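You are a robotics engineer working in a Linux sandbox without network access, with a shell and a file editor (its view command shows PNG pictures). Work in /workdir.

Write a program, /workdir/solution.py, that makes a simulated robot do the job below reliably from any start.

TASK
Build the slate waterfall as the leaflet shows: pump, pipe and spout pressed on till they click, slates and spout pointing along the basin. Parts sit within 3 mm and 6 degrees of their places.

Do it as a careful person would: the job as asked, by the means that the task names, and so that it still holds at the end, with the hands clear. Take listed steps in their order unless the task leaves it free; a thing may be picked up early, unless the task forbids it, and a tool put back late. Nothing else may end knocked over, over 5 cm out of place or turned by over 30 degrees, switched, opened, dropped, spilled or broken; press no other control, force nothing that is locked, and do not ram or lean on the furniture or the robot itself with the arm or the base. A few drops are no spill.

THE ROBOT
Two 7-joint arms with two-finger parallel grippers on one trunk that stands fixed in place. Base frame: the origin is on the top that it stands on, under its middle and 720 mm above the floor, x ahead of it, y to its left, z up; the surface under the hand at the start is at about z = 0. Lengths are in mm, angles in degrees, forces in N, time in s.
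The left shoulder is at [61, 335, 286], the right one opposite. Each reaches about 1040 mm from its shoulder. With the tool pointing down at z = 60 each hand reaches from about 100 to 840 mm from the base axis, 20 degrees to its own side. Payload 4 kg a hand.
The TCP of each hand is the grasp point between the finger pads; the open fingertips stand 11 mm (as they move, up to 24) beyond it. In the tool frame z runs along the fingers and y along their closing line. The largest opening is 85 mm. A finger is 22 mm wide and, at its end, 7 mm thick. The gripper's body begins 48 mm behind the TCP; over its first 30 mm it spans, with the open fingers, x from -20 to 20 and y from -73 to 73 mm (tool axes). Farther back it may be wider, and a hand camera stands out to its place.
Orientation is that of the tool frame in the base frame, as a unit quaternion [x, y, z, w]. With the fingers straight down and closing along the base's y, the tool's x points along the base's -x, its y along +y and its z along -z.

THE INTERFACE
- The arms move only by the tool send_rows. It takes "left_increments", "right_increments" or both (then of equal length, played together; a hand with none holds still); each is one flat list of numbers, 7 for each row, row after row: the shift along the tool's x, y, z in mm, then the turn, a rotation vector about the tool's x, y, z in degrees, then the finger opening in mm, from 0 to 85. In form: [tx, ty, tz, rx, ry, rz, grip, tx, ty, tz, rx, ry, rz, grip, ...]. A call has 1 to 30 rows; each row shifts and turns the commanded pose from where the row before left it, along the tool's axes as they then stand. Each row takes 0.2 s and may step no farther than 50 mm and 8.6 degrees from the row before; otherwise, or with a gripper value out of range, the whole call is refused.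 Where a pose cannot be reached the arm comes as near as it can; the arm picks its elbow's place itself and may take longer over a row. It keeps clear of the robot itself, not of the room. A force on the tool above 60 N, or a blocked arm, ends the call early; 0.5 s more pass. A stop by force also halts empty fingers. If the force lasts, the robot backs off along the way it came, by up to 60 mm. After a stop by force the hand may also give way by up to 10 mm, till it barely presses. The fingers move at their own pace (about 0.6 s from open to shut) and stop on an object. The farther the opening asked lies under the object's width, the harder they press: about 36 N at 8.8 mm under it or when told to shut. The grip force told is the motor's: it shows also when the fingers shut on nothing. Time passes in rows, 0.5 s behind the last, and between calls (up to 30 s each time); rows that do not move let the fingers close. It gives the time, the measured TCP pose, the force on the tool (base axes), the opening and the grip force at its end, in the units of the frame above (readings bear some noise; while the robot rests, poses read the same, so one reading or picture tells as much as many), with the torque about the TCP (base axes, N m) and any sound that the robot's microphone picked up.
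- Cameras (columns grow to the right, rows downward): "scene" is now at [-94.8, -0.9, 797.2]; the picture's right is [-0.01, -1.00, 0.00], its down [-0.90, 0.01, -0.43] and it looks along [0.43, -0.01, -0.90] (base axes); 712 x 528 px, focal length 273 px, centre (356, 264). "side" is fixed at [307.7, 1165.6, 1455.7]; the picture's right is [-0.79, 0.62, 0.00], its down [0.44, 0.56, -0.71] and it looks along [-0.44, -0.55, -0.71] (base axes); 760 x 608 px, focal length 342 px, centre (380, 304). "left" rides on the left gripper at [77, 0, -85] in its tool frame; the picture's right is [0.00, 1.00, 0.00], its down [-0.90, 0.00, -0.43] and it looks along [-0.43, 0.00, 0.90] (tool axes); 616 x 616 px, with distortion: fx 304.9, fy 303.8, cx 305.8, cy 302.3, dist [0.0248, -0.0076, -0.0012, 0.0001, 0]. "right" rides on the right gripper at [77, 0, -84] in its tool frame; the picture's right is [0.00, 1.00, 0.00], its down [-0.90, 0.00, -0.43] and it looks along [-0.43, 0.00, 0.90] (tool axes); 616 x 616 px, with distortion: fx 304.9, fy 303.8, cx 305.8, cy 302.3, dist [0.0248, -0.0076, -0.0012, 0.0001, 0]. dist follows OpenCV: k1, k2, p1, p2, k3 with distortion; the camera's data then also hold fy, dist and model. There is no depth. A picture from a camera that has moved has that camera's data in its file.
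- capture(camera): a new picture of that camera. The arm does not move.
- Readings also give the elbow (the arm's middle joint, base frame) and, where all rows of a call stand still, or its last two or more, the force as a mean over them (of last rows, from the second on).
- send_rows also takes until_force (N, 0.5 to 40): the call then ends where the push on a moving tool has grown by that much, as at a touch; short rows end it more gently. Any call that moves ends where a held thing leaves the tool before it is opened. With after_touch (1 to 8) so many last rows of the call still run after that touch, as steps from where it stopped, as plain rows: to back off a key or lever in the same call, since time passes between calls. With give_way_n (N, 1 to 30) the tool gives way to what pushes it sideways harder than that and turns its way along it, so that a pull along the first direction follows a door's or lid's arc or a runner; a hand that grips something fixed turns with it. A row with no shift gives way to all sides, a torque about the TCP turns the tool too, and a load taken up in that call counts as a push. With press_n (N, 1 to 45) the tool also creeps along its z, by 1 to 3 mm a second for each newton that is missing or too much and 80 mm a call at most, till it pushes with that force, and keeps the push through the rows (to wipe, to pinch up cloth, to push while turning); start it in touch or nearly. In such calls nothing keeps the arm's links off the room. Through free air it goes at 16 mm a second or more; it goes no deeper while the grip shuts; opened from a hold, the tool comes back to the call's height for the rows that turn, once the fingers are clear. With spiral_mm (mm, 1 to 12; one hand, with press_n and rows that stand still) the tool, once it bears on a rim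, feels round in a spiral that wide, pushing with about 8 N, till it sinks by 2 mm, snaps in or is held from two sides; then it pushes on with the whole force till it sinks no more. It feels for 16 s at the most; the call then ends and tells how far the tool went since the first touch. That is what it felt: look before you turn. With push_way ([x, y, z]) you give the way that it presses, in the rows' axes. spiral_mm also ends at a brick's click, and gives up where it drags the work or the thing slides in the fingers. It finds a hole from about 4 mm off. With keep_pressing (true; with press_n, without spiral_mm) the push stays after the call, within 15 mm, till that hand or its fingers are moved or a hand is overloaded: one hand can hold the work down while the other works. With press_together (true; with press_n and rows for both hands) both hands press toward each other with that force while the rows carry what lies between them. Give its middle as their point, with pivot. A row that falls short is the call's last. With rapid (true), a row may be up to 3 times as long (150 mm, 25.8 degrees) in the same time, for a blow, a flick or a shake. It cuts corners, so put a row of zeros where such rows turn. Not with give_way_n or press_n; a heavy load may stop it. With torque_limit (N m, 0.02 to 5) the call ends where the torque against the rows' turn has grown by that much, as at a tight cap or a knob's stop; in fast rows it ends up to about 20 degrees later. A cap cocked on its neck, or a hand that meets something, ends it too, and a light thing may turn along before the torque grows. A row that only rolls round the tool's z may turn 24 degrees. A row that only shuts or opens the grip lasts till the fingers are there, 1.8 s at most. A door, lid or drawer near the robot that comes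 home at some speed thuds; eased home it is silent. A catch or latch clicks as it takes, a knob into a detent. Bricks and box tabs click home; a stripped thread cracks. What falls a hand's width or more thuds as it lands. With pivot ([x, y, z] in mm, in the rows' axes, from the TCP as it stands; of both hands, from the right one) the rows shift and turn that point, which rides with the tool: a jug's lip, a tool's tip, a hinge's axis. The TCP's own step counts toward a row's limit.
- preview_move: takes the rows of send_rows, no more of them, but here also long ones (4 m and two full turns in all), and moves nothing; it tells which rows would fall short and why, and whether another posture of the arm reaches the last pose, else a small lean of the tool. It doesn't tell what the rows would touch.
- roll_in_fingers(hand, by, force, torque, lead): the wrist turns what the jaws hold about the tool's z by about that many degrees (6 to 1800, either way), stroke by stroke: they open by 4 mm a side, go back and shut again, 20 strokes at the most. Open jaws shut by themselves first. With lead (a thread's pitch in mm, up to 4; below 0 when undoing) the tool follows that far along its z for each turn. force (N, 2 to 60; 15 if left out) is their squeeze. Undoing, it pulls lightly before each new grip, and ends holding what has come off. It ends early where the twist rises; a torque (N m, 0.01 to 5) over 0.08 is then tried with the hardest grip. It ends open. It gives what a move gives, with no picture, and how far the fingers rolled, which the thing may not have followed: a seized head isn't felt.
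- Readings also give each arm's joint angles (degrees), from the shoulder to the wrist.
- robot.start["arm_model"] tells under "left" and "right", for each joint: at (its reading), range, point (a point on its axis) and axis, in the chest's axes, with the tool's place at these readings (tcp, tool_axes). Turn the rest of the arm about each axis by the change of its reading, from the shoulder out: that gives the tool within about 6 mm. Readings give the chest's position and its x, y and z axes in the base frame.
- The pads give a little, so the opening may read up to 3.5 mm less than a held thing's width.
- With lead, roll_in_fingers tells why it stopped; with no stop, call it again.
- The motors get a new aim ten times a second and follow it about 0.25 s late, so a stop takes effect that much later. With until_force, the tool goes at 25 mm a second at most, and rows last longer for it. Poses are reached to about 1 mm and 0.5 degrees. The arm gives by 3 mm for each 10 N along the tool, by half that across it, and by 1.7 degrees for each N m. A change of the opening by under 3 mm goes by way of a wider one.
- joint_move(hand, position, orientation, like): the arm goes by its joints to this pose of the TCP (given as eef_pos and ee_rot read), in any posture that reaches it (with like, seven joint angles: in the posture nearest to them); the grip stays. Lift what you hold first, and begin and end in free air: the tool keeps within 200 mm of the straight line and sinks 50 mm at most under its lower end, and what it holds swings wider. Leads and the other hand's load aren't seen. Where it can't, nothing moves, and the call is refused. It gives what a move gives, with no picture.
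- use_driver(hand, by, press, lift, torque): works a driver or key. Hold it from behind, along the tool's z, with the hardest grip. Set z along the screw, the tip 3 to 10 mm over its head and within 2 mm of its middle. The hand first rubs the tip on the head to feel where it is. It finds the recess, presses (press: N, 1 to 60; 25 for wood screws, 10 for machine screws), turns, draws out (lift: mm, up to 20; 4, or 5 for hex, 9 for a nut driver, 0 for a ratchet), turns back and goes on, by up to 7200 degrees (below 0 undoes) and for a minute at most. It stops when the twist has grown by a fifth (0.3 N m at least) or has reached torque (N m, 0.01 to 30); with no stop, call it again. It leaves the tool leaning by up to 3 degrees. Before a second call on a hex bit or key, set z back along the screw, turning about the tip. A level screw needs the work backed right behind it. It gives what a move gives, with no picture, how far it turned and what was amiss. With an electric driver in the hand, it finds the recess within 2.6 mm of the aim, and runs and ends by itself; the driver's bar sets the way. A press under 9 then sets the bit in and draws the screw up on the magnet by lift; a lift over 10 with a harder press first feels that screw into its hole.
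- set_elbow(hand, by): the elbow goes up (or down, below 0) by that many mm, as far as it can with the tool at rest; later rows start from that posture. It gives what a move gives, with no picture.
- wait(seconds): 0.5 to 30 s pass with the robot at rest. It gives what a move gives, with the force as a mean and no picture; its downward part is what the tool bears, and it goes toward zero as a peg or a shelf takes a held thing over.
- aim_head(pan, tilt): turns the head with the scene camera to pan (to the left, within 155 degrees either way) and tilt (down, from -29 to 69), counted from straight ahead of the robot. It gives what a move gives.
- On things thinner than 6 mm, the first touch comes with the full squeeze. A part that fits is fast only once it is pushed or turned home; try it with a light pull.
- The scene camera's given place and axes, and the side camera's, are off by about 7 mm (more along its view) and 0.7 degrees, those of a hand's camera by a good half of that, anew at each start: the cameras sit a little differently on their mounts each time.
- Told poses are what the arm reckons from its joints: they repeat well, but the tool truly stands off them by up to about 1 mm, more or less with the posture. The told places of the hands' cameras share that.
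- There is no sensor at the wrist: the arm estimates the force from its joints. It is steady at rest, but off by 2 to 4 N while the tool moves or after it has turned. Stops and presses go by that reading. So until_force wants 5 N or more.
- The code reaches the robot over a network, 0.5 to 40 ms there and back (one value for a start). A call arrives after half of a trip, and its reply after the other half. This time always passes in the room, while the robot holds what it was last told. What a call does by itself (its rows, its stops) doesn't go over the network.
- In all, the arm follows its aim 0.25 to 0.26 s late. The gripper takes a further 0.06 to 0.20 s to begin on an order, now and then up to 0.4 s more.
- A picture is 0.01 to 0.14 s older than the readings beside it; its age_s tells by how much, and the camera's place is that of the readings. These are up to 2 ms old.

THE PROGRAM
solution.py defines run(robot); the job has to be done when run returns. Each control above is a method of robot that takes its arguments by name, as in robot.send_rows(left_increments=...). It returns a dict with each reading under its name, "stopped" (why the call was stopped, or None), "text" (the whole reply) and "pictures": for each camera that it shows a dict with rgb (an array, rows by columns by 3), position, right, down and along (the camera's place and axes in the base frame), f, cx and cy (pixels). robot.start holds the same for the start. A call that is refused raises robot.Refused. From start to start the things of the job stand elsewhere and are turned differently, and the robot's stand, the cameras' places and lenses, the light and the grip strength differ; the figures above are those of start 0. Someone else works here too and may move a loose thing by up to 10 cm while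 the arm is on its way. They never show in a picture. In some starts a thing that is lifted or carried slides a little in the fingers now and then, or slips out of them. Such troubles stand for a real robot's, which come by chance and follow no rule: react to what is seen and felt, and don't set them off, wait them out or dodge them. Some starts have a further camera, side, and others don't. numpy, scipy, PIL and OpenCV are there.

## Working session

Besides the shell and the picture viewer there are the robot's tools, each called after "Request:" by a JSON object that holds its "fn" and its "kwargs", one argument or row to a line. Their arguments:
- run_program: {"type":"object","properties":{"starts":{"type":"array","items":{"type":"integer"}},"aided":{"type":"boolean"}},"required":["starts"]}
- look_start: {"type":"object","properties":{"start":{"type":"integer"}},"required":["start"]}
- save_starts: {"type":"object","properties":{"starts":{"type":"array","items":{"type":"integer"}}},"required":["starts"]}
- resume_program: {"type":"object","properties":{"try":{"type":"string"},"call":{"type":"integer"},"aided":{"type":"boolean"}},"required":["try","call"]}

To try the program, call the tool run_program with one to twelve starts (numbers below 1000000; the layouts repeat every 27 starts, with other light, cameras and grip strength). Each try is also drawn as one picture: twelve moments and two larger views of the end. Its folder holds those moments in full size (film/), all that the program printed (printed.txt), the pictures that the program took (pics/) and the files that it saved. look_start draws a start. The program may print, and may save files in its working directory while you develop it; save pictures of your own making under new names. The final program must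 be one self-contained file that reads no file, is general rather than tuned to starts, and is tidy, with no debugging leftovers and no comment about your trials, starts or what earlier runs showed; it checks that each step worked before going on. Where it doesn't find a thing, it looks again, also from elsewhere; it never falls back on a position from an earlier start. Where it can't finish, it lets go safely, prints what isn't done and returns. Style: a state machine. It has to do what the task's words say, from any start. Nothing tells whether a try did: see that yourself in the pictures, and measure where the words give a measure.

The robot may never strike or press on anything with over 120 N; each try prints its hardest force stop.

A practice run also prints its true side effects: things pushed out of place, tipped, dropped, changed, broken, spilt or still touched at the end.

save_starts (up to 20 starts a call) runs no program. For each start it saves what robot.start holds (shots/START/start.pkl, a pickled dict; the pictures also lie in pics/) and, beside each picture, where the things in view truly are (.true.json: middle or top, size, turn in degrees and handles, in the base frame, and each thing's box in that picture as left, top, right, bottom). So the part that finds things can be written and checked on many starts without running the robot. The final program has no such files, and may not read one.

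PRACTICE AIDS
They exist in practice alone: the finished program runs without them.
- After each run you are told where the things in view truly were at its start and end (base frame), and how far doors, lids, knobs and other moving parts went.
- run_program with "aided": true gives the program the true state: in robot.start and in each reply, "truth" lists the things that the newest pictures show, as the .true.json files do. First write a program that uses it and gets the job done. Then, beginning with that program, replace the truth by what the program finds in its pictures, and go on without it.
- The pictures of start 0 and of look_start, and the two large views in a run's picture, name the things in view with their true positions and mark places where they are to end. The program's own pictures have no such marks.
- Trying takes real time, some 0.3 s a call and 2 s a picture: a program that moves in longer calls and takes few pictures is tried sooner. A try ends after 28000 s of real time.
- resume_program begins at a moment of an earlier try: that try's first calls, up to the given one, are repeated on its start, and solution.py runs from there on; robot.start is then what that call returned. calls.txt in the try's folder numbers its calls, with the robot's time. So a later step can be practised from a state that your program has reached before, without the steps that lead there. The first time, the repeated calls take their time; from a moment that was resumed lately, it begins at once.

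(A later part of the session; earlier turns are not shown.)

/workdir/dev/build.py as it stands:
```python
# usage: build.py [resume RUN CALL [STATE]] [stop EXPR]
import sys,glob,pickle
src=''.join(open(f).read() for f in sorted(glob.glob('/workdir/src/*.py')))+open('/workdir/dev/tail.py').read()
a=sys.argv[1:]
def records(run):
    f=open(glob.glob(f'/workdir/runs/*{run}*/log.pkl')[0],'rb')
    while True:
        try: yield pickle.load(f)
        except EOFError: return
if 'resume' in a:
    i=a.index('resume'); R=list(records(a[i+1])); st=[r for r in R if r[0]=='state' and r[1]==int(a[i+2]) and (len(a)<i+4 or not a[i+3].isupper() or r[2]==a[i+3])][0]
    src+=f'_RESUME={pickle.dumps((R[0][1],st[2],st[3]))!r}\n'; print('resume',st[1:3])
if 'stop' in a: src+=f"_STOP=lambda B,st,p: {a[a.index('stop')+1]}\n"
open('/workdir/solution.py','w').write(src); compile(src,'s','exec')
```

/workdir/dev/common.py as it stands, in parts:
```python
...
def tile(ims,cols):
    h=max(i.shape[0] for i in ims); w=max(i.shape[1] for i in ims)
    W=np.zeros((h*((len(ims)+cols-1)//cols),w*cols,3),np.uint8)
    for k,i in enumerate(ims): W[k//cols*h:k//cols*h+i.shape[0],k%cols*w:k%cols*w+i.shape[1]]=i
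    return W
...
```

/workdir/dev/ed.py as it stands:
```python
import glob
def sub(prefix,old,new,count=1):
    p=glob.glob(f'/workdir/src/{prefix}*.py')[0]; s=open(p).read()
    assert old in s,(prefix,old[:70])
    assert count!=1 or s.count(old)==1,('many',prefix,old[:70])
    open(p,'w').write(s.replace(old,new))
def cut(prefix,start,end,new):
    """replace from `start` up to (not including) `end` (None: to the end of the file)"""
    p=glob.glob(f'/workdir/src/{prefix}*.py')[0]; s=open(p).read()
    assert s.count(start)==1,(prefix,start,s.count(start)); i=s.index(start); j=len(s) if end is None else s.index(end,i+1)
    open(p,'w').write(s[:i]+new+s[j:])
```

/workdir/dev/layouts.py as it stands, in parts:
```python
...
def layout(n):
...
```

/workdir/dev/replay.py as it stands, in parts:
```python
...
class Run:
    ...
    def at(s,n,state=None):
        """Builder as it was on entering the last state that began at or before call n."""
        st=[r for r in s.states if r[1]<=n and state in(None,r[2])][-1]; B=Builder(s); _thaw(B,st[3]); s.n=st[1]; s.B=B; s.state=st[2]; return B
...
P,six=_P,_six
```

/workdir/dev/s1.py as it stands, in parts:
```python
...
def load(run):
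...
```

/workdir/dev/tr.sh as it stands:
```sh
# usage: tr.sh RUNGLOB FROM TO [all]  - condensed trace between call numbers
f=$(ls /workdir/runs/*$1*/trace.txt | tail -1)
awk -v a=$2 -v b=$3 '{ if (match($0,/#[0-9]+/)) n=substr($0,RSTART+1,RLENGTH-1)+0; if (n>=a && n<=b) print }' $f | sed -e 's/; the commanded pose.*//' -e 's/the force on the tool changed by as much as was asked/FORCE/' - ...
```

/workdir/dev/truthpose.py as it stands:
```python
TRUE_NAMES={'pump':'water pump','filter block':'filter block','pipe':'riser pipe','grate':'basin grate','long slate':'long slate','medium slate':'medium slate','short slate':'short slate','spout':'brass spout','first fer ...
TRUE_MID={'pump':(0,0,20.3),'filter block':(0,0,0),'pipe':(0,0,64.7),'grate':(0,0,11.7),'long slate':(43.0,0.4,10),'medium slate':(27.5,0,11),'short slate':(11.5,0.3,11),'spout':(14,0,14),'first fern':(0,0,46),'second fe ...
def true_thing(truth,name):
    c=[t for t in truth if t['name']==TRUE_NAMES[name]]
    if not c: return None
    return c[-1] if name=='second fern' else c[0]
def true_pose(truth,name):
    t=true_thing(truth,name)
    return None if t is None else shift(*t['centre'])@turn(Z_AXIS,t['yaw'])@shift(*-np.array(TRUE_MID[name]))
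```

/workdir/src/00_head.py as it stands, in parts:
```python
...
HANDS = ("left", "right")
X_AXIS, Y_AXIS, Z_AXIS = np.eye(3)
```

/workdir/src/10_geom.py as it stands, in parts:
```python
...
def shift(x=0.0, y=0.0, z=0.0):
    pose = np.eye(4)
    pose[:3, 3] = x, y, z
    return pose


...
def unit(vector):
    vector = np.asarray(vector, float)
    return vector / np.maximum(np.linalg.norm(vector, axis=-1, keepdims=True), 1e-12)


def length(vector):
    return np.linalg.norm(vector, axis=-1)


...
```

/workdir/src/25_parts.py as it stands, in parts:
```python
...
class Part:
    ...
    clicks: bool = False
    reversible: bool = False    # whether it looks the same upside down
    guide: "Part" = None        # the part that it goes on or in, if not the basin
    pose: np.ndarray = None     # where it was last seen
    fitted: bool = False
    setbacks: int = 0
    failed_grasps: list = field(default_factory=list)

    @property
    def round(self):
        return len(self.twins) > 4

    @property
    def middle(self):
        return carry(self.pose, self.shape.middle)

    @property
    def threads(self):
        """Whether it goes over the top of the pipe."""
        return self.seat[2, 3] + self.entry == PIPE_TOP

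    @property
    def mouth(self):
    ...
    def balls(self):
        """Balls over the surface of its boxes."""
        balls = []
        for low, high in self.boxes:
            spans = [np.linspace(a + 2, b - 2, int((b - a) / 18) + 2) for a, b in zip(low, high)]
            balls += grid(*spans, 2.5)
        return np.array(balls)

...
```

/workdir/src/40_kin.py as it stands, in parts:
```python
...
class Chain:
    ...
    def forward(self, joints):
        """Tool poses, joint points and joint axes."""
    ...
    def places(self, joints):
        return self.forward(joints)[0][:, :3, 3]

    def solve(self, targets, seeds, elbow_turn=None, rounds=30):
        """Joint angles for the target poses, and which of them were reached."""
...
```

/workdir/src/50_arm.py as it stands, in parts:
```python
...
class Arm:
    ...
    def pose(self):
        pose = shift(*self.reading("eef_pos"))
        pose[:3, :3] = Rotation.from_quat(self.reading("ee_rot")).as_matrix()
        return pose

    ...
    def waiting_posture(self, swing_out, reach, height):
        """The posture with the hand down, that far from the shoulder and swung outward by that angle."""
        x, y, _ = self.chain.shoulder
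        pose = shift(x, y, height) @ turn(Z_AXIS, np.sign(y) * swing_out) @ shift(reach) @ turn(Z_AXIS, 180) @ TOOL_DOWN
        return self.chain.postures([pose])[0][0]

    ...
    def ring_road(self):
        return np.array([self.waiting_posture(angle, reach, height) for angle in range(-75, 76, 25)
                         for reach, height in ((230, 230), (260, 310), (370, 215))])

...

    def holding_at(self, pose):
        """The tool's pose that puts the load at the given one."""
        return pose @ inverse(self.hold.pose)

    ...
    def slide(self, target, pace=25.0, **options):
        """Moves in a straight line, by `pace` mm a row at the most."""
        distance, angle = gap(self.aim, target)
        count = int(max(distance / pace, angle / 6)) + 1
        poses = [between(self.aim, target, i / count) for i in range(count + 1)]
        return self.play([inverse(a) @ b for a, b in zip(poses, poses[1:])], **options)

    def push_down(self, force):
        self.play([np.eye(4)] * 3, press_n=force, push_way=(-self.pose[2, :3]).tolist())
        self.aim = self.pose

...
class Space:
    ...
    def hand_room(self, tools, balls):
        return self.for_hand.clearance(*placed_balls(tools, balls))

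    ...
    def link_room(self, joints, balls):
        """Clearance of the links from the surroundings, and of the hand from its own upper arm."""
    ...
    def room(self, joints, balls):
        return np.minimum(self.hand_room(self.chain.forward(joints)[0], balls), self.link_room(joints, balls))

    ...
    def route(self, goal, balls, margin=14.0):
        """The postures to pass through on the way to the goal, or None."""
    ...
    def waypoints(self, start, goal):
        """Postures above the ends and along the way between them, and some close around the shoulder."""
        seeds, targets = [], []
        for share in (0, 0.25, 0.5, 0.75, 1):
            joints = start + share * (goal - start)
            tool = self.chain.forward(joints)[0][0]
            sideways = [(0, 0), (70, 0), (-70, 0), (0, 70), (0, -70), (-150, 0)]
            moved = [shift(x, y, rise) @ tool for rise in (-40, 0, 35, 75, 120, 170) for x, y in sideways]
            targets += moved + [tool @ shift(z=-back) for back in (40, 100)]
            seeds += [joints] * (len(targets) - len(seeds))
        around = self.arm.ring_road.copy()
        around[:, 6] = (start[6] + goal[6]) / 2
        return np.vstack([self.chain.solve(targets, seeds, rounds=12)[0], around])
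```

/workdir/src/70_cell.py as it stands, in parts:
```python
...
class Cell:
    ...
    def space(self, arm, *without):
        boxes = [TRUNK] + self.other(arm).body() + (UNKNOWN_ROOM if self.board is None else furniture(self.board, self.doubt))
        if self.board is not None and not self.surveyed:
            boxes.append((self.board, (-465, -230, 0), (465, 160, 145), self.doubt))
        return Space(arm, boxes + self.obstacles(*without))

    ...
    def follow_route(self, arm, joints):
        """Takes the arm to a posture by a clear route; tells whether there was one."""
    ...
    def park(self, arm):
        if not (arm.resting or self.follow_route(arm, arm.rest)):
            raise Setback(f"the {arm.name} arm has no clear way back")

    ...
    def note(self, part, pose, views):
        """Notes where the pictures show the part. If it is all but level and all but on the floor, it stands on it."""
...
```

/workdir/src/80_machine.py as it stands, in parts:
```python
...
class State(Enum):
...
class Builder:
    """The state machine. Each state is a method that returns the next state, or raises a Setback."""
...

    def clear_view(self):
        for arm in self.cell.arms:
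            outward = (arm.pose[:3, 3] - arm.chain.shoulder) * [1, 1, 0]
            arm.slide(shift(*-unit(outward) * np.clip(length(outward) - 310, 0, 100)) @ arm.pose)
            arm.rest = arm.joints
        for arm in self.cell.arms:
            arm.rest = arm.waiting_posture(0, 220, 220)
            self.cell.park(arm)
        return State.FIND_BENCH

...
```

```bash
cd /workdir/dev; cat common.py held.py layouts.py par.sh pl.py slides.sh; bash tr.sh 012_start64 0 20 all | head -40; bash tr.sh 012_start61 160 185 all | head -70
```

```text
import sys,glob,json,pickle,types,os,time
import numpy as np, cv2
def load_src(upto='99'):
    m=types.ModuleType('sol'); sys.modules['sol']=m
    for f in sorted(glob.glob('/workdir/src/*.py')):
        if os.path.basename(f)[:2]<=upto: exec(compile(open(f).read(),f,'exec'),m.__dict__)
    return m
def picture(path):
    p=json.load(open(path[:-4]+'.json')); p['rgb']=cv2.imread(path)[...,::-1].copy(); return p
def save(path,rgb): cv2.imwrite(path,np.ascontiguousarray(rgb[...,::-1]))
def tile(ims,cols):
    h=max(i.shape[0] for i in ims); w=max(i.shape[1] for i in ims)
    W=np.zeros((h*((len(ims)+cols-1)//cols),w*cols,3),np.uint8)
    for k,i in enumerate(ims): W[k//cols*h:k//cols*h+i.shape[0],k%cols*w:k%cols*w+i.shape[1]]=i
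    return W
def ortho(S,v,T,x0,x1,y0,y1,s=4,gamma=1.0,step=10):
    xs,ys=np.meshgrid(np.arange(x0,x1,1/s),np.arange(y1,y0,-1/s))
    px=v.project(S.carry(T,np.stack([xs,ys,0*xs],-1))).astype(np.float32)
    im=cv2.remap(v.rgb,px[...,0],px[...,1],cv2.INTER_CUBIC)
    im=(255*(im/255)**gamma).astype(np.uint8)
    for x in range(int(np.ceil(x0/step))*step,int(x1),step):
        for y in range(int(np.ceil(y0/step))*step,int(y1),step):
            cv2.circle(im,(int((x-x0)*s),int((y1-y)*s)),1,(255,0,0) if x and y else (0,255,255),-1)
        cv2.putText(im,str(x),(int((x-x0)*s)-8,10),0,0.33,(255,0,255),1)
    for y in range(int(np.ceil(y0/step))*step,int(y1),step): cv2.putText(im,str(y),(0,int((y1-y)*s)+3),0,0.33,(255,0,255),1)
    return im
def overlay(S,v,items,zoom=3,size=130,others=(),centre=None,gamma=0.7):
    sh,pose=items[0]
    c=v.project(S.carry(pose,sh.middle)) if centre is None else np.array(centre,float)
    A=np.array([[zoom,0,size*zoom/2-zoom*c[0]],[0,zoom,size*zoom/2-zoom*c[1]]])
    rgb=(255*(v.rgb/255)**gamma).astype(np.uint8); rgb[v.blocked>0,2]=160
    im=cv2.warpAffine(rgb,A,(int(size*zoom),)*2,flags=cv2.INTER_CUBIC)
    for sh,pose in items:
        m=S.match_edges(sh,pose,v,2,[o for o in others if o[0] is not sh])
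        if m is None: continue
        for p,t in zip(v.pixels(m.local),m.trust(2.5)/np.maximum(m.weight,1e-9)):
            cv2.circle(im,tuple(((A[:,:2]@p+A[:,2])*8).astype(int)),7,(0,255,0) if t>0.5 else (255,0,0),-1,cv2.LINE_AA,3)
    return im
CAM={'left':(77,0,-85),'right':(77,0,-84)}
def handview(S,f,mount,width=85):
    v=S.View(picture(f),mount)
    C=S.shift(77,0,-84.5); C[:3,:3]=np.array([[0,1,0],[-0.9026,0,-0.4305],[-0.4305,0,0.9026]]).T
    v.tool=v.told@S.inverse(C)
    for c in S.hand_solids(width): v.cover(S.carry(v.tool,c))
    return v
COL=dict(board=(120,110,60),bench=(90,70,50),rack=(150,100,60),table=(110,40,20),basin=(255,255,255),grate=(0,160,160),slate=(150,150,255),pump=(255,0,255),filter=(0,0,255),brass=(255,255,0),pot=(255,130,130),pipe=(255,80,0),leaf=(0,255,0))
def classes(v): return np.clip(sum(v.share(k)[...,None]/255*np.array(c) for k,c in COL.items()),0,255).astype(np.uint8)
# held.py RUN call call ... : overlays of the held part
from replay import *
R=Run(sys.argv[1]); ims=[]; want=list(map(int,sys.argv[2:]))
for w in want:
    B=R.at(w-1); a=B.arm; hold=a.hold
    for n in R.pics(R.n+1,w):
        v=R.view(n); tool=v.told@inverse(a.camera); hold=fit_held(B.part.shape,hold,tool,v,B.cell.occluders())
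    px=v.project(carry(tool@hold.pose,B.part.shape.corners)).clip(0,616); size=np.ptp(px,axis=0).max()+90
    ims.append(overlay(S,v,[(B.part.shape,tool@hold.pose)],zoom=500/size,size=size,centre=(px.min(0)+px.max(0))/2,others=B.cell.occluders())); print(w,round(hold.score,2),six(hold.pose))
save('/tmp/a.png',tile(ims,min(3,len(ims))))
from common import *
if 'sol' not in sys.modules: load_src()
S=sys.modules['sol']; from sol import *
exec(open('/workdir/dev/truthpose.py').read())
np.set_printoptions(suppress=True,precision=1)
def layout(n):
    T=[]
    for f in glob.glob(f'/workdir/shots/{n}/pics/*.true.json')+[g for k in range(n+27,300,27) for g in glob.glob(f'/workdir/shots/{k}/pics/*.true.json')]:
        for t in json.load(open(f))['things']:
            if 'centre' in t and not any(u['name']==t['name'] and u['centre']==t['centre'] for u in T): T.append(t)
    basin=true_pose(T,'basin'); basin=shift(710,-347,-30)@turn(Z_AXIS,180) if basin is None else basin; board=basin@shift(85,0,0); P={'basin':basin}
    solid=Boxes([(board,np.add(lo,(0,0,-100)),hi) for lo,hi in SUPPORTS])
    for p in make_kit():
        t=true_thing(T,p.name)
        if t is None or (p.name=='second fern' and t is true_thing(T,'first fern')): P[p.name]=None; continue
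        pose=true_pose(T,p.name)
        if t['tilt']:
            c=[]
            for a in range(0,360,5):
                R=turn((np.cos(np.radians(a)),np.sin(np.radians(a)),0),t['tilt']); R=turn(Z_AXIS,t['yaw']-heading(R[:3,0]))@R if not p.round and t['tilt']<80 else R@turn(Z_AXIS,a-90)
                q=shift(*t['centre'])@R@shift(*-np.array(TRUE_MID[p.name])); cl=solid.clearance(carry(q,p.shape.points),0)
                out=(np.array(t['centre'])-board[:3,3])@board[:3,:3]; out=board[:3,0]*np.sign(out[0]) if abs(out[0])-425>abs(out[1])-140 else board[:3,1]*np.sign(out[1])
                c.append((abs(cl)*.3-unit(q[:3,2]*[1,1,0])@out*3,a,q))
            pose=min(c)[2]
        P[p.name]=pose
    return board,P
def setup(n,upto=None):
    st=pickle.load(open(f'/workdir/shots/{n}/start.pkl','rb')); B=Builder(types.SimpleNamespace(start=st)); cell=B.cell
    cell.board,P=layout(n); cell.surveyed=True
    for p in cell.kit+[cell.basin]: p.pose=P[p.name]
    for a in cell.arms:
        a.rest=a.waiting_posture(0,220,220); a.mount.calibrated=length(a.chain.shoulder-cell.basin.middle)<850
    for a in cell.arms:
        if all(b.mount.calibrated for b in cell.arms): cell.make_room(a)
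        cell.readings[a.name+'_joint angles']=a.rest
    for p in cell.kit[:upto or 0]: p.fitted=True
    cell.move_basin(cell.basin.pose)
    return B,cell
export OMP_NUM_THREADS=1 OPENBLAS_NUM_THREADS=1; f=$1; shift; printf '%s\n' "$@" | xargs -P2 -n1 python3 $f
from layouts import *
for arg in sys.argv[1:]:
    n,*only=map(int,arg.split(':')); B,cell=setup(n); out=[]; t=time.time()
    for k,p in enumerate(cell.kit):
        if p.pose is None: out.append('?')
        elif not only or k in only:
            B.part=p; s=''
            try:
                for _ in range(4):
                    st=B.plan(); T=B.transfer
                    if st.name=='SHOVE': s+=f'SHOVE{(B.aside[0]-p.pose)[:2,3].round()}>'; p.pose=B.aside[0]; continue
                    s+=f"{T.arm.name[0]}{T.cost:.0f}"+(f"(w{T.width:.0f},{180-tilt(T.lies@T.tool):.0f}/{180-tilt(T.tool):.0f})" if T.cost>3.5 or B.aside else '')
                    if not B.aside: break
                    q=B.part; q.pose=B.aside[place_options(cell.space(T.arm,q),q,B.aside,LIFT,[T])[1][0].argmin()]; B.part=p; s+=(q is not p)*q.name+f"@{carry(inverse(cell.board),q.middle)[:2].round()}>"
            except Setback as e: s+='FAIL:'+p.name
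            out.append(s)
        p.fitted=True; cell.move_basin(cell.basin.pose)
    print(n,' '.join(out),f'[{time.time()-t:.0f}s]',flush=True)
for f in ../runs/$1*/trace.txt; do awk -v f=$f '/^[A-Z]/{st=$1" "$2" "$3" "$4} /pic [0-9]/{pic=$1} /^ *held/{l=$0; gsub(/[\[\],]/,""); m=0; for(i=4;i<=9;i++) if ($i>m||-$i>m) m=($i>0?$i:-$i); if (m>1.6||$2<0.4) print substr(f,9,12),st,pic,l}' $f | sed 's/  */ /g'; done
CLEAR_VIEW basin #0 t=0
#1 s l  -> [398.9,335.6,181.1] F[0.1,-0.1,0.1] w85.0  
#2 s r  -> [350.9,-550.6,280.9] F[2.2,1.0,-0.5] w85.0  
!! CLEAR_VIEW: the left arm has no clear way back
RECOVER basin #2 t=4
CLEAR_VIEW basin #2 t=4
#3 s l  -> [365.7,335.2,181.0] F[1.2,0.1,0.5] w85.0  
#4 s r  -> [307.9,-518.5,280.8] F[3.4,-0.6,-0.1] w85.0  
!! CLEAR_VIEW: the left arm has no clear way back
RECOVER basin #4 t=6
CLEAR_VIEW basin #4 t=6
#5 s l  -> [365.9,335.0,180.9] F[0.7,0.2,1.0] w85.0  
#6 s r  -> [308.0,-518.6,280.7] F[2.9,-0.3,-0.4] w85.0  
!! CLEAR_VIEW: the left arm has no clear way back
RECOVER basin #6 t=8
CLEAR_VIEW basin #6 t=8
#7 s l  -> [365.9,335.0,180.9] F[1.2,-0.9,0.6] w85.0  
#8 s r  -> [308.0,-518.6,280.7] F[3.2,-0.4,-0.7] w85.0  
!! CLEAR_VIEW: the left arm has no clear way back
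RECOVER basin #8 t=10
CLEAR_VIEW basin #8 t=10
#9 s l  -> [365.9,335.0,180.9] F[0.7,-1.0,0.7] w85.0  
#10 s r  -> [308.0,-518.6,280.7] F[2.9,-0.2,-0.4] w85.0  
!! CLEAR_VIEW: the left arm has no clear way back
RECOVER basin #10 t=12
CLEAR_VIEW basin #10 t=12
#11 s l  -> [365.9,335.0,180.9] F[0.1,-0.9,0.9] w85.0  
#12 s r  -> [308.0,-518.6,280.7] F[2.5,-0.4,-0.3] w85.0  
!! CLEAR_VIEW: the left arm has no clear way back
RECOVER basin #12 t=14
CLEAR_VIEW basin #12 t=14
#13 s l  -> [365.9,335.0,180.9] F[0.6,-0.6,0.8] w85.0  
#14 s r  -> [308.0,-518.6,280.7] F[2.9,-0.4,-0.5] w85.0  
!! CLEAR_VIEW: the left arm has no clear way back
RECOVER basin #14 t=16
CLEAR_VIEW basin #14 t=16
#15 s l  -> [365.9,335.0,180.9] F[0.6,-0.8,1.0] w85.0  
#16 s r  -> [308.0,-518.6,280.7] F[2.5,-0.7,-0.2] w85.0  
!! CLEAR_VIEW: the left arm has no clear way back
RECOVER basin #16 t=18
#160 joint l  -> [176.3,264.9,236.8] F[-3.7,1.0,-2.0] w54.0  
#161 joint l  -> [247.1,265.3,67.3] F[0.4,0.0,-1.0] w54.0  
#162 pic 45 left
#163 s l  -> [247.1,265.2,67.6] F[0.2,0.2,-1.4] w54.0  
#164 s l UF12 -> [247.4,291.4,36.4] F[-2.6,-3.2,-0.8] w54.0  
#165 s l  -> [247.4,291.2,36.5] F[-2.7,-3.1,-0.6] w36.0  
#166 s l  -> [246.7,290.8,81.8] F[-0.9,0.2,-1.5] w36.0  
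SET_DOWN filter block #166 t=430
#167 pic 46 left
  held 0.86 moved [-0.3,-0.0,0.5,0.0,-0.0,-0.1]
#168 joint l  -> [338.0,211.7,134.8] F[-1.8,-0.9,0.6] w36.0  
#169 joint l  -> [296.1,-17.7,123.8] F[-1.7,-1.5,2.8] w36.0  
#170 joint_move REFUSED it found no way there; nothing moved
#171 joint l  -> [182.2,-165.4,190.2] F[-0.6,-1.7,1.9] w36.0  
#172 joint l  -> [253.8,-197.8,99.2] F[1.8,-2.1,3.8] w0.0 stopped: the held thing left the tool
#173 s l  -> [252.5,-197.7,100.7] F[1.3,-1.0,3.8] w44.4  
!! SET_DOWN: the filter block slipped out of the fingers
RECOVER filter block #173 t=441
CHOOSE filter block #173 t=441
LOCATE filter block #173 t=441
!! LOCATE: the left arm has no clear way back
RECOVER filter block #173 t=441
CHOOSE filter block #173 t=441
LOCATE filter block #173 t=441
!! LOCATE: the left arm has no clear way back
RECOVER filter block #173 t=441
CHOOSE filter block #173 t=441
LOCATE filter block #173 t=441
!! LOCATE: the left arm has no clear way back
RECOVER filter block #173 t=441
CHOOSE filter block #173 t=441
LOCATE filter block #173 t=441
!! LOCATE: the left arm has no clear way back
RECOVER filter block #173 t=441
CHOOSE filter block #173 t=441
LOCATE filter block #173 t=441
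!! LOCATE: the left arm has no clear way back
RECOVER filter block #173 t=441
CHOOSE filter block #173 t=441
!! stopped by harness
!! t=441 pics=46
```

```bash
cd /workdir/dev; cat > /tmp/d1.py <<'E'
from replay import *
R=Run('012_start64'); B=R.at(6,'CLEAR_VIEW'); c=B.cell
for a in c.arms: a.rest=a.joints
a=c.arms[0]; g=a.waiting_posture(0,220,220); sp=c.space(a); b=a.balls()
print(R.start['left_joint angles'],R.start['left_eef_pos'],a.joints,g, a.chain.forward(g)[0][0][:3], a.chain.low,a.chain.high)
J=np.linspace(a.joints,g,12); print(sp.hand_room(a.chain.forward(J)[0],b),sp.link_room(J,b))
R=Run('012_start61'); B=R.at(173,'LOCATE'); c=B.cell
a=c.arms[0]; g=a.rest; sp=c.space(a); b=a.balls()
print(a.joints,g, a.chain.forward(g)[0][0][:3], P(B.part.pose))
J=np.linspace(a.joints,g,12); print(sp.hand_room(a.chain.forward(J)[0],b),sp.link_room(J,b))
print(sp.route(g,b)); B.part.pose=None; print(c.space(a).route(g,b))
E
PYTHONPATH=. python3 /tmp/d1.py
```

```text
Traceback (most recent call last):
  File "/tmp/d1.py", line 1, in <module>
    from replay import *
  File "/workdir/dev/replay.py", line 1, in <module>
    from common import *
  File "/workdir/dev/common.py", line 2, in <module>
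    import numpy as np, cv2
ModuleNotFoundError: No module named 'cv2'
```

```bash
cd /workdir/dev; echo $PYTHONPATH; cp /tmp/d1.py d1.py; python3 d1.py
```

```text
[-41.5, 72.0, -104.8, 97.4, 69.8, 101.6, 119.5] [499.2, 335.7, 181.1] [ -52.    65.  -109.9  120.6   58.6   93.   106. ] [ -1.4   -6.1    0.   129.86   0.01  56.24   1.4 ] [[  1.    0.    0.  276.4]
 [ -0.   -1.    0.  333.9]
 [  0.   -0.   -1.  220. ]] [-172. -123. -172.    5. -172. -114. -172.] [172. 123. 172. 142. 172. 114. 172.]
[ 19.82  -3.38 -18.79 -26.14 -26.57 -22.95 -14.81  -3.3   10.49  25.7   38.01  40.  ] [ -30.73  -72.1  -105.11  -99.64 -110.51  -88.24  -58.81  -23.     20.98   37.7    34.26   11.03]
[ 45.6  44.5  -2.3 109.1 -84.8  43.1 -34.8] [-114.48   -1.17   -0.    107.26   -0.     73.91   -0.55] [[ -0.42   0.91   0.   -60.13]
 [  0.91   0.42  -0.   597.8 ]
 [ -0.     0.    -1.   310.  ]] [247.5, -210.6, 86.8] yaw -117.2 tilt 2.0
[ 3.24 39.83 40.   40.   40.   40.   33.23 12.37 -3.97 13.32 33.66 40.  ] [40.   40.   15.64  8.46 10.56 23.38 40.   40.   40.   40.   40.   40.  ]
None
[array([  8.  ,   3.94,  -2.62, 124.12, -57.09,  55.82, -42.24]), array([-53.24,   1.39,  -1.31, 115.69, -28.55,  64.87, -21.39]), array([-114.48,   -1.17,   -0.  ,  107.26,   -0.  ,   73.91,   -0.55])]
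```

```bash
cd /workdir/dev; cat > d1.py <<'E'
from replay import *
rows=[]
for f in glob.glob('/workdir/shots/*/start.pkl'):
    n=int(f.split('/')[3]); rows.append((n%27,n,pickle.load(open(f,'rb'))))
for d in glob.glob('/workdir/runs/01[012]*/log.pkl'):
    n=int(d.split('start')[1].split('/')[0]); rows.append((n%27,n,pickle.load(open(d,'rb'))[1]))
print(len(rows))
for l,n,s in sorted(rows,key=lambda r:r[:2]):
    for h in HANDS:
        j=np.array(s[h+'_joint angles'])
        if abs(j[2])>45 or j[5]<0 or s[h+'_eef_pos'][2]<190: print(l,n,h,np.round(s[h+'_eef_pos']),j.round(),np.round(s[h+'_elbow']))
for h in HANDS:
    p=np.array([s[h+'_eef_pos'] for _,_,s in rows]); print(h,p.min(0),p.max(0))
E
python3 d1.py
```

```text
46
6 6 right [372. -52. 239.] [ 74.  22.  45.  98. 163. -67. -24.] [ 112. -177.  674.]
10 10 right [ 374. -336.  182.] [-57.  31. -77. 119.  36.  59. 141.] [ 167. -511.  650.]
10 64 left [499. 336. 181.] [ -42.   72. -105.   97.   70.  102.  120.] [350. 604. 422.]
12 12 right [ 318. -333.  258.] [-104.  -31.  -68.  118.  -30.   77. -133.] [ 106. -112.  643.]
12 66 right [ 318. -332.  266.] [-104.  -31.  -67.  117.  -29.   78. -133.] [ 104. -112.  643.]
16 16 left [320. 330. 266.] [102. -36.  65. 120.  33.  79. 132.] [118. 564. 631.]
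20 20 left [357. 290. 336.] [116. -36.  66. 104.  32.  92. 127.] [172. 543. 631.]
22 22 right [ 289. -358.  309.] [ -96.  -27.  -54.  114.  -22.   83. -133.] [  72. -134.  658.]
22 76 right [ 217. -308.  228.] [ -80.  -35.  -45.  134.  -25.   74. -132.] [  9. -89. 627.]
23 23 right [ 499. -336.  181.] [-36.  37. -56.  98.  34.  64. 150.] [ 256. -484.  625.]
23 77 right [ 499. -336.  182.] [-42.  48. -75.  97.  48.  74. 137.] [ 280. -545.  574.]
24 24 right [372. -55. 239.] [ 66.  20.  34.  98. 168. -65. -29.] [ 125. -198.  680.]
24 78 right [373. -52. 239.] [ 74.  22.  45.  98. 163. -67. -24.] [ 112. -177.  674.]
left [292.4 -64.6 181.1] [539.9 335.7 369.6]
right [ 216.8 -610.1  181.2] [505.7 -51.7 370. ]
```

```bash
cd /workdir/dev; cat > e1.py <<'E'
from ed import *
sub('50','''        around = self.arm.ring_road.copy()
        around[:, 6] = (start[6] + goal[6]) / 2
        return np.vstack([self.chain.solve(targets, seeds, rounds=12)[0], around])''','''        around = self.arm.ring_road.copy()
        around[:, 6] = (start[6] + goal[6]) / 2
        elbow_raised = self.chain.solve(self.chain.forward([start] * 5)[0], [start] * 5, start[2] * np.arange(5) / 5)[0]
        return np.vstack([self.chain.solve(targets, seeds, rounds=12)[0], around, elbow_raised])''')
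sub('50','''"""Postures above the ends and along the way between them, and some close around the shoulder."""''','''"""Postures above the ends and between them, close around the shoulder, and at the start with the elbow raised."""''')
E
python3 e1.py; cat > d1.py <<'E'
from replay import *
R=Run('012_start64'); B=R.at(2,'CLEAR_VIEW'); c=B.cell
for a in c.arms: a.rest=a.joints
a=c.arms[0]; g=a.waiting_posture(0,220,220); sp=c.space(a); b=a.balls()
r=sp.route(g,b); print(r); print(a.chain.places(r))
E
python3 d1.py
```

```text
NoneTraceback (most recent call last):
  File "/workdir/dev/d1.py", line 5, in <module>
    r=sp.route(g,b); print(r); print(a.chain.places(r))
                                     ~~~~~~~~~~~~~~^^^
  File "/workdir/src/40_kin.py", line 34, in places
    return self.forward(joints)[0][:, :3, 3]
           ~~~~~~~~~~~~^^^^^^^^
  File "/workdir/src/40_kin.py", line 19, in forward
    angles = np.radians(np.atleast_2d(joints) - self.at)
                        ~~~~~~~~~~~~~~~~~~~~~~^~~~~~~~~
TypeError: unsupported operand type(s) for -: 'NoneType' and 'float'
```

Request:
{"fn": "save_starts", "kwargs": {
  "starts": [91,118,145,104,131,93,120,103,130,87,105,97,101,81,82,83,84,85,86,88]
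}}

```text
shots/91: start.pkl, pics/000_scene.true.json, pics/000_right.true.json, pics/000_left.true.json, pics/000_side.true.json
shots/118: start.pkl, pics/000_scene.true.json, pics/000_right.true.json, pics/000_left.true.json, pics/000_side.true.json
shots/145: start.pkl, pics/000_scene.true.json, pics/000_right.true.json, pics/000_left.true.json, pics/000_side.true.json
shots/104: start.pkl, pics/000_scene.true.json, pics/000_right.true.json, pics/000_left.true.json, pics/000_side.true.json
shots/131: start.pkl, pics/000_scene.true.json, pics/000_right.true.json, pics/000_left.true.json, pics/000_side.true.json
shots/93: start.pkl, pics/000_scene.true.json, pics/000_right.true.json, pics/000_left.true.json, pics/000_side.true.json
shots/120: start.pkl, pics/000_scene.true.json, pics/000_right.true.json, pics/000_left.true.json, pics/000_side.true.json
shots/103: start.pkl, pics/000_scene.true.json, pics/000_right.true.json, pics/000_left.true.json, pics/000_side.true.json
shots/130: start.pkl, pics/000_scene.true.json, pics/000_right.true.json, pics/000_left.true.json, pics/000_side.true.json
shots/87: start.pkl, pics/000_scene.true.json, pics/000_right.true.json, pics/000_left.true.json, pics/000_side.true.json
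shots/105: start.pkl, pics/000_scene.true.json, pics/000_right.true.json, pics/000_left.true.json, pics/000_side.true.json
shots/97: start.pkl, pics/000_scene.true.json, pics/000_right.true.json, pics/000_left.true.json, pics/000_side.true.json
shots/101: start.pkl, pics/000_scene.true.json, pics/000_right.true.json, pics/000_left.true.json, pics/000_side.true.json
shots/81: start.pkl, pics/000_scene.true.json, pics/000_right.true.json, pics/000_left.true.json, pics/000_side.true.json
shots/82: start.pkl, pics/000_scene.true.json, pics/000_right.true.json, pics/000_left.true.json, pics/000_side.true.json
shots/83: start.pkl, pics/000_scene.true.json, pics/000_right.true.json, pics/000_left.true.json, pics/000_side.true.json
shots/84: start.pkl, pics/000_scene.true.json, pics/000_right.true.json, pics/000_left.true.json, pics/000_side.true.json
shots/85: start.pkl, pics/000_scene.true.json, pics/000_right.true.json, pics/000_left.true.json, pics/000_side.true.json
shots/86: start.pkl, pics/000_scene.true.json, pics/000_right.true.json, pics/000_left.true.json, pics/000_side.true.json
shots/88: start.pkl, pics/000_scene.true.json, pics/000_right.true.json, pics/000_left.true.json, pics/000_side.true.json
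```

```bash
cd /workdir/dev; cat > d1.py <<'E'
from replay import *
R=Run('012_start64'); B=R.at(2,'CLEAR_VIEW'); c=B.cell
for a in c.arms: a.rest=a.joints
a=c.arms[0]; g=a.waiting_posture(0,220,220); sp=c.space(a); b=a.balls(); start=a.joints
J,ok=a.chain.solve(a.chain.forward([start] * 5)[0], [start] * 5, start[2] * np.arange(5) / 5)
J=np.vstack([J,start]); print(J,ok,sp.link_room(J,b)); print(a.chain.forward(J)[1][:,3],a.chain.forward(J)[1][:,5])
E
python3 d1.py
```

```text
[[  -8.81   14.18   -9.35  116.41    2.99   49.66  172.  ]
 [ -19.84   15.39  -22.88  116.04    7.69   50.01  172.  ]
 [ -35.27   19.02  -43.09  115.58   16.47   51.5   163.27]
 [ -48.56   27.14  -64.64  115.24   29.68   56.21  148.94]
 [ -54.51   43.34  -86.21  115.1    46.91   69.52  129.13]
 [ -49.7    66.5  -107.7   115.2    61.2    94.7   109.5 ]] [False False  True  True  True] [-12.66 -12.4  -28.21 -70.07 -92.41 -21.47]
[[159.88 350.9  694.09]
 [160.66 372.47 692.22]
 [164.36 412.41 685.11]
 [176.8  475.84 662.96]
 [215.68 567.78 596.31]
 [297.55 631.17 459.26]] [[399.21 335.08 490.73]
 [399.22 335.36 490.72]
 [399.23 335.35 490.72]
 [399.24 335.33 490.72]
 [399.25 335.31 490.72]
 [399.25 335.28 490.72]]
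```

```bash
cd /workdir/dev; cat > e1.py <<'E'
from ed import *
sub('80','''            arm.rest = arm.waiting_posture(0, 220, 220)
            self.cell.park(arm)
''','''            self.cell.follow_route(arm, arm.waiting_posture(0, 220, 220))
            arm.rest = arm.joints
''')
sub('80','''    def clear_view(self):
''','''    def clear_view(self):
        """Draws the hands in, as far as that is safe in an unknown room."""
''')
E
python3 e1.py; cat > d1.py <<'E'
from layouts import *
for f in sorted(glob.glob('/workdir/shots/*/start.pkl'))+['/workdir/runs/012_start64/log.pkl']:
    st=pickle.load(open(f,'rb')); n=64 if 'log' in f else int(f.split('/')[3])
    if n==64:
        st=st[1]
        for p in st['pictures'].values(): p['rgb']=np.zeros((616,616,3))
    c=Builder(types.SimpleNamespace(start=st)).cell; out=[]
    for arm in c.arms:
        outward = (arm.pose[:3, 3] - arm.chain.shoulder) * [1, 1, 0]
        j,ok=arm.chain.solve([shift(*-unit(outward) * np.clip(length(outward) - 310, 0, 100)) @ arm.pose],[arm.joints]); arm.rest=c.readings[arm.name+'_joint angles']=j[0]
    for arm in c.arms:
        g=arm.waiting_posture(0,220,220); r=c.space(arm).route(g,arm.balls())
        if r is None:
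            c.board=layout(n%27)[0]; c.doubt=25; r2=c.space(arm).route(g,arm.balls()); c.board=None; c.doubt=0; out.append((arm.name,arm.joints,r2 and len(r2)))
        else: arm.rest=g
    if out: print(n,n%27,out)
E
python3 d1.py
```

```text
118 10 [('left', array([ -48.3,   69.7, -110.6,  115.3,   62.6,   98.6,  106.9]), None)]
64 10 [('left', array([ -48.3,   69.7, -110.6,  115.2,   62.6,   98.7,  107.1]), None)]
```

```bash
cd /workdir/dev; cat > e1.py <<'E'
from ed import *
sub('50','''        elbow_raised = self.chain.solve(self.chain.forward([start] * 5)[0], [start] * 5, start[2] * np.arange(5) / 5)[0]
''','''        drawn_in = [self.arm.drawn_in(distance) for distance in (0, 50, 100, 150) for _ in range(6)]
        elbow_raised = self.chain.solve(drawn_in, [start] * 24, np.tile(np.linspace(0, start[2], 6), 4))[0]
''')
sub('50','''    def holding_at(self, pose):''','''    def drawn_in(self, distance):
        """The tool's pose after a level move toward the shoulder."""
        return shift(*unit((self.chain.shoulder - self.pose[:3, 3]) * [1, 1, 0]) * distance) @ self.pose

    def holding_at(self, pose):''')
sub('80','''            outward = (arm.pose[:3, 3] - arm.chain.shoulder) * [1, 1, 0]
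            arm.slide(shift(*-unit(outward) * np.clip(length(outward) - 310, 0, 100)) @ arm.pose)
''','''            arm.slide(arm.drawn_in(np.clip(length((arm.pose[:3, 3] - arm.chain.shoulder)[:2]) - 310, 0, 100)))
''')
E
python3 e1.py; python3 d1.py
```

```text
118 10 [('left', array([ -48.3,   69.7, -110.6,  115.3,   62.6,   98.6,  106.9]), None)]
64 10 [('left', array([ -48.3,   69.7, -110.6,  115.2,   62.6,   98.7,  107.1]), None)]
```

```bash
cd /workdir/dev; cat > d2.py <<'E'
from replay import *
R=Run('012_start64'); B=R.at(2,'CLEAR_VIEW'); c=B.cell
for a in c.arms: a.rest=a.joints
a=c.arms[0]; g=a.waiting_posture(0,220,220); sp=c.space(a); b=a.balls(); start=a.joints
J=sp.waypoints(start,g)[-24:]
print(np.c_[J,sp.link_room(J,b),sp.hand_room(a.chain.forward(J)[0],b),a.chain.forward(J)[1][:,3]].round())
print(sp.route(g,b))
E
python3 d2.py
```

```text
[[  -9.   14.   -9.  116.    3.   50.  172.  -12.   20.  160.  351.  694.]
 [ -20.   15.  -23.  116.    8.   50.  172.  -12.   20.  161.  372.  692.]
 [ -35.   19.  -43.  116.   17.   51.  163.  -28.   20.  165.  413.  685.]
 [ -49.   27.  -65.  115.   30.   56.  149.  -70.   20.  177.  476.  663.]
 [ -54.   43.  -86.  115.   47.   70.  129.  -92.   20.  216.  568.  596.]
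 [ -50.   67. -108.  115.   61.   95.  109.  -21.   20.  298.  631.  459.]
 [  -9.    8.   -9.  124.    2.   48.  172.   15.   20.  117.  345.  702.]
 [ -24.    9.  -25.  124.    5.   48.  172.   10.   20.  118.  362.  701.]
 [ -39.   12.  -43.  124.   11.   48.  169.   -2.   20.  119.  387.  699.]
 [ -54.   18.  -65.  123.   21.   51.  157.  -27.   20.  127.  438.  687.]
 [ -62.   34.  -86.  123.   40.   61.  134.  -76.   20.  160.  538.  638.]
 [ -55.   60. -108.  123.   56.   87.  108.  -62.   20.  255.  635.  501.]
 [ -57.    5.  -58.  131.    6.   47.  172.   14.   20.   72.  363.  705.]
 [ -57.    5.  -58.  131.    6.   47.  172.   14.   20.   72.  363.  705.]
 [ -57.    5.  -58.  131.    6.   47.  172.   14.   20.   72.  363.  705.]
 [ -64.    7.  -67.  130.    9.   47.  171.   10.   20.   72.  377.  704.]
 [ -73.   22.  -89.  130.   28.   53.  147.  -22.   20.   92.  477.  679.]
 [ -63.   51. -108.  130.   49.   77.  111.  -55.   20.  193.  623.  557.]
 [ -86.   26. -107.  137.   31.   56.  138.   -6.   20.   58.  512.  665.]
 [ -86.   26. -107.  137.   31.   56.  138.   -6.   20.   58.  512.  665.]
 [ -86.   26. -107.  137.   31.   56.  138.   -6.   20.   58.  512.  665.]
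 [ -86.   26. -107.  137.   31.   56.  138.   -6.   20.   58.  512.  665.]
 [ -86.   26. -107.  137.   31.   56.  138.   -6.   20.   58.  512.  665.]
 [ -76.   39. -111.  137.   40.   66.  120.  -27.   20.  109.  587.  616.]]
None
```

```bash
cd /workdir/dev; cat > e1.py <<'E'
from ed import *
sub('50','''        drawn_in = [self.arm.drawn_in(distance) for distance in (0, 50, 100, 150) for _ in range(6)]
        elbow_raised = self.chain.solve(drawn_in, [start] * 24, np.tile(np.linspace(0, start[2], 6), 4))[0]
''','''        unwound = np.r_[start[:6], 0]
        drawn_in = [shift(*distance * (self.arm.inward + Z_AXIS / 3)) @ self.chain.forward(unwound)[0][0]
                    for distance in np.repeat((0, 50, 100, 150), 6)]
        elbow_raised = self.chain.solve(drawn_in, [unwound] * 24, np.tile(np.linspace(0, start[2], 6), 4))[0]
''')
sub('50','''    def drawn_in(self, distance):
        """The tool's pose after a level move toward the shoulder."""
        return shift(*unit((self.chain.shoulder - self.pose[:3, 3]) * [1, 1, 0]) * distance) @ self.pose

''','')
sub('50','''    @property
    def resting(self):''','''    @property
    def inward(self):
        """The level direction from the tool toward the shoulder."""
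        return unit((self.chain.shoulder - self.pose[:3, 3]) * [1, 1, 0])

    @property
    def resting(self):''')
sub('80','''            arm.slide(arm.drawn_in(np.clip(length((arm.pose[:3, 3] - arm.chain.shoulder)[:2]) - 310, 0, 100)))
''','''            reach = length((arm.pose[:3, 3] - arm.chain.shoulder)[:2])
            arm.slide(shift(*arm.inward * np.clip(reach - 310, 0, 100)) @ arm.pose)
''')
E
python3 e1.py; python3 d1.py; python3 d2.py | tail -3
```

```text
118 10 [('left', array([ -48.3,   69.7, -110.6,  115.3,   62.6,   98.6,  106.9]), None)]
64 10 [('left', array([ -48.3,   69.7, -110.6,  115.2,   62.6,   98.7,  107.1]), None)]
 [ -88.   34. -120.  130.   31.   71.   22.   -9.   40.   54.  561.  638.]
 [ -87.   35. -120.  130.   31.   72.   21.  -10.   40.   59.  567.  634.]]
None
```

```bash
cd /workdir/dev; cat > d2.py <<'E'
from replay import *
from layouts import layout
R=Run('012_start64'); B=R.at(2,'CLEAR_VIEW'); c=B.cell
for a in c.arms: a.rest=a.joints
c.board=layout(10)[0]; c.doubt=25
a=c.arms[0]; g=a.waiting_posture(0,220,220); sp=c.space(a); b=a.balls(); start=a.joints
J=np.vstack([sp.waypoints(start,g)[-24:],start,g])
print(np.c_[J,sp.link_room(J,b),sp.hand_room(a.chain.forward(J)[0],b),a.chain.forward(J)[1][:,3]].round())
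print(sp.route(g,b))
E
python3 d2.py
```

```text
[[  -1.   14.   -0.  117.    0.   50.   71.  -30.  -10.  160.  338.  695.]
 [ -19.   15.  -22.  116.    7.   50.   64.  -30.  -10.  161.  370.  692.]
 [ -35.   19.  -43.  116.   16.   51.   54.  -31.  -10.  164.  412.  685.]
 [ -49.   27.  -65.  115.   30.   56.   39.  -31.  -10.  177.  476.  663.]
 [ -55.   43.  -86.  115.   47.   70.   20.  -24.  -10.  216.  568.  596.]
 [ -50.   66. -108.  115.   61.   95.    0.    7.  -10.  298.  631.  459.]
 [  -6.    6.   -5.  123.    1.   51.   71.  -13.    7.  104.  340.  704.]
 [ -21.    7.  -22.  122.    3.   51.   68.  -13.    7.  104.  354.  704.]
 [ -40.    9.  -43.  122.    8.   52.   62.  -13.    7.  105.  377.  702.]
 [ -56.   15.  -65.  121.   17.   53.   52.  -13.    7.  111.  421.  694.]
 [ -64.   30.  -87.  121.   35.   62.   30.  -13.    7.  140.  519.  653.]
 [ -57.   56. -108.  121.   52.   86.    2.   -8.    7.  237.  628.  525.]
 [ -85.   17.  -97.  126.   20.   58.   47.    5.   24.   57.  446.  691.]
 [ -85.   17.  -97.  126.   20.   58.   47.    5.   24.   57.  446.  691.]
 [ -85.   17.  -97.  126.   20.   58.   47.    5.   24.   57.  446.  691.]
 [ -85.   17.  -97.  126.   20.   58.   47.    5.   24.   57.  446.  691.]
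 [ -85.   18.  -98.  126.   21.   58.   46.    5.   24.   58.  452.  689.]
 [ -70.   42. -109.  126.   41.   75.   12.   -2.   24.  142.  596.  602.]
 [ -88.   34. -120.  130.   31.   71.   22.   37.   40.   54.  561.  638.]
 [ -88.   34. -120.  130.   31.   71.   22.   37.   40.   54.  561.  638.]
 [ -88.   34. -120.  130.   31.   71.   22.   37.   40.   54.  561.  638.]
 [ -88.   34. -120.  130.   31.   71.   22.   37.   40.   54.  561.  638.]
 [ -88.   34. -120.  130.   31.   71.   22.   37.   40.   54.  561.  638.]
 [ -87.   35. -120.  130.   31.   72.   21.   37.   40.   59.  567.  634.]
 [ -50.   66. -108.  115.   61.   95.  110.    7.  -10.  298.  631.  459.]
 [  -1.   -6.    0.  130.    0.   56.    1.   29.   29.   15.  334.  704.]]
None
```

```bash
cd /workdir/dev; cat > e1.py <<'E'
from ed import *
cut('50','        unwound = np.r_[start[:6], 0]','        return np.vstack([self.chain.solve(targets','')
sub('50','around, elbow_raised])','around])')
sub('50','''"""Postures above the ends and between them, close around the shoulder, and at the start with the elbow raised."""''','''"""Postures above the ends and along the way between them, and some close around the shoulder."""''')
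cut('50','''    @property
    def inward(self):''','''    @property
    def resting''','')
sub('50','''    def push_down(self, force):''','''    def draw_in(self, reach):
        """Moves the hand level toward the shoulder, till it is within that reach of it or has come 100 mm."""
        outward = (self.pose[:3, 3] - self.chain.shoulder) * [1, 1, 0]
        self.slide(shift(*-unit(outward) * np.clip(length(outward) - reach, 0, 100)) @ self.pose)
        self.rest = self.joints

    def push_down(self, force):''')
cut('80','    def clear_view(self):','        return State.FIND_BENCH','''    def clear_view(self):
        """Draws the hands in, as far as that is safe in an unknown room."""
        for arm in self.cell.arms:
            arm.draw_in(310)
        for arm in self.cell.arms:
            for _ in range(3):
                if not self.cell.follow_route(arm, arm.waiting_posture(0, 220, 220)):
                    arm.draw_in(220)
            arm.rest = arm.joints
''')
sub('80','''                if not self.cell.follow_route(arm, arm.waiting_posture(0, 220, 220)):
                    arm.draw_in(220)''','''                if self.cell.follow_route(arm, arm.waiting_posture(0, 220, 220)):
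                    break
                arm.draw_in(200)''')
E
python3 e1.py; cat > d1.py <<'E'
from layouts import *
for f in sorted(glob.glob('/workdir/shots/*/start.pkl'))+['/workdir/runs/012_start64/log.pkl']:
    st=pickle.load(open(f,'rb')); n=64 if 'log' in f else int(f.split('/')[3])
    if n==64:
        st=st[1]
        for p in st['pictures'].values(): p['rgb']=np.zeros((616,616,3))
    c=Builder(types.SimpleNamespace(start=st)).cell; out=[]
    def draw(arm,reach):
        outward = (arm.pose[:3, 3] - arm.chain.shoulder) * [1, 1, 0]; T=shift(*-unit(outward) * np.clip(length(outward) - reach, 0, 100)) @ arm.pose
        j,ok=arm.chain.solve([T],[arm.joints]); arm.rest=c.readings[arm.name+'_joint angles']=j[0]; c.readings[arm.name+'_eef_pos']=T[:3,3]
    for arm in c.arms: draw(arm,310)
    for arm in c.arms:
        g=arm.waiting_posture(0,220,220)
        for k in range(3):
            r=c.space(arm).route(g,arm.balls())
            if r: arm.rest=g; break
            draw(arm,200); out.append((arm.name,k,arm.joints))
    if out: print(n,n%27,out)
E
python3 d1.py
```

```text
118 10 [('left', 0, array([ -54.1,   65.6, -119. ,  130.6,   53. ,   93.8,   95.5])), ('left', 1, array([ -56.5,   63.1, -123.8,  136.4,   47.8,   90.8,   91.2])), ('left', 2, array([ -56.5,   63.1, -123.8,  136.4,   47.8,   90.8,   91.2]))]
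64 10 [('left', 0, array([ -54.1,   65.6, -119. ,  130.6,   53. ,   93.8,   95.7])), ('left', 1, array([ -56.5,   63. , -123.9,  136.4,   47.8,   90.8,   91.3])), ('left', 2, array([ -56.5,   63. , -123.9,  136.4,   47.8,   90.8,   91.3]))]
```

```bash
cd /workdir/dev; cat > e1.py <<'E'
from ed import *
cut('80','''            for _ in range(3):
                if self.cell.follow_route''','            arm.rest = arm.joints','''            tucked = arm.waiting_posture(0, 220, 220)
            if not self.cell.follow_route(arm, tucked):
                arm.draw_in(230)
                arm.raise_elbow()
                self.cell.follow_route(arm, tucked)
''')
sub('50','''    def push_down(self, force):''','''    def raise_elbow(self):
        self.note(self.robot.set_elbow(hand=self.name, by=300))

    def push_down(self, force):''')
E
python3 e1.py; python3 build.py stop "st is State.SURVEY"
```

```text
(no output)
```

Request:
{"fn": "run_program", "kwargs": {
  "starts": [64],
  "aided": true
}}

```text
start 64: the program ran to its end; ended at 25 s after 7 calls; force stops 0; side effects: none; picture: runs/014_start64/film.png
truly, at the start (base frame, mm): filter block middle [177.0, 380.0, 27.0], turned -42.0 degrees; basin grate middle [352.0, 345.0, 22.0], turned -90.0 degrees; long slate middle [213.0, -205.0, 20.0], turned -90.0 degrees; medium slate middle [297.0, -188.0, 21.0], turned -90.0 degrees; short slate middle [410.0, -371.0, 21.0], turned -108.0 degrees; potted button fern middle [160.0, -348.0, 56.0], turned 154.0 degrees; potted button fern middle [396.0, -152.0, 56.0], turned 61.0 degrees; water pump middle [122.0, 52.0, 20.0], turned -116.0 degrees; riser pipe middle [222.0, 415.0, 75.0], turned -90.0 degrees; brass spout middle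 [307.0, -392.0, 24.0], turned 20.0 degrees; yellow t-shirt middle [560.0, 279.0, 32.0], its own corners (two of the hem, then the upper outer ends) [[481.0, 275.0, 1.0], [553.0, 283.0, 1.0], [609.0, 181.0, 1.0], [505.0, 356.0, 1.0]], the middle of its top edge [644.0, 257.0, 5.0], 20% lying open; plant guide card middle [333.0, -771.0, 109.0], turned 172.0 degrees; kitchen timer middle [510.0, 600.0, 177.0], turned -90.0 degrees; dial middle [510.0, 600.0, 208.0], turned to 0.0 degrees (shut 0.0, open 355.0); planting stick middle [377.0, -888.0, 159.0], turned -143.0 degrees; long tweezers middle [365.0, -892.0, 165.0], turned -142.0 degrees
truly, at the end (base frame, mm): filter block middle [177.0, 380.0, 27.0], turned -42.0 degrees; basin grate middle [352.0, 345.0, 22.0], turned -90.0 degrees; long slate middle [213.0, -205.0, 20.0], turned -90.0 degrees; medium slate middle [297.0, -188.0, 21.0], turned -90.0 degrees; short slate middle [410.0, -371.0, 21.0], turned -108.0 degrees; potted button fern middle [160.0, -348.0, 56.0], turned 154.0 degrees; potted button fern middle [396.0, -152.0, 56.0], turned 61.0 degrees; water pump middle [122.0, 52.0, 20.0], turned -116.0 degrees; riser pipe middle [222.0, 415.0, 75.0], turned -90.0 degrees; brass spout middle [307.0, -392.0, 24.0], turned 20.0 degrees; waterfall basin middle [297.0, 110.0, 38.0], turned -90.0 degrees; kitchen scale middle [220.0, 670.0, 169.0], turned -90.0 degrees; yellow t-shirt middle [560.0, 279.0, 32.0], its own corners (two of the hem, then the upper outer ends) [[481.0, 275.0, 1.0], [553.0, 283.0, 1.0], [609.0, 181.0, 1.0], [505.0, 356.0, 1.0]], the middle of its top edge [644.0, 257.0, 5.0], 20% lying open; dial middle [510.0, 600.0, 208.0], turned to 0.0 degrees (shut 0.0, open 355.0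); kitchen timer middle [510.0, 600.0, 177.0], turned -90.0 degrees; slate waterfall leaflet middle [552.0, -115.0, 133.0], turned -90.0 degrees
truly, parts that move: dial turns from 0 (shut) to 355 (open) degrees: 0 at the start, 0 to 0 on the way, 0 at the end; clip jar lid turns from 0 (shut) to 220 (open) degrees: 220 at the start, 220 to 220 on the way, 220 at the end; kitchen scale tare button slides from 0 (shut) to 2 (open) mm: -0 at the start, -0 to -0 on the way, -0 at the end
#7 stopped by harness
#7 t=25 pics=1 cpu=5 real=34
```

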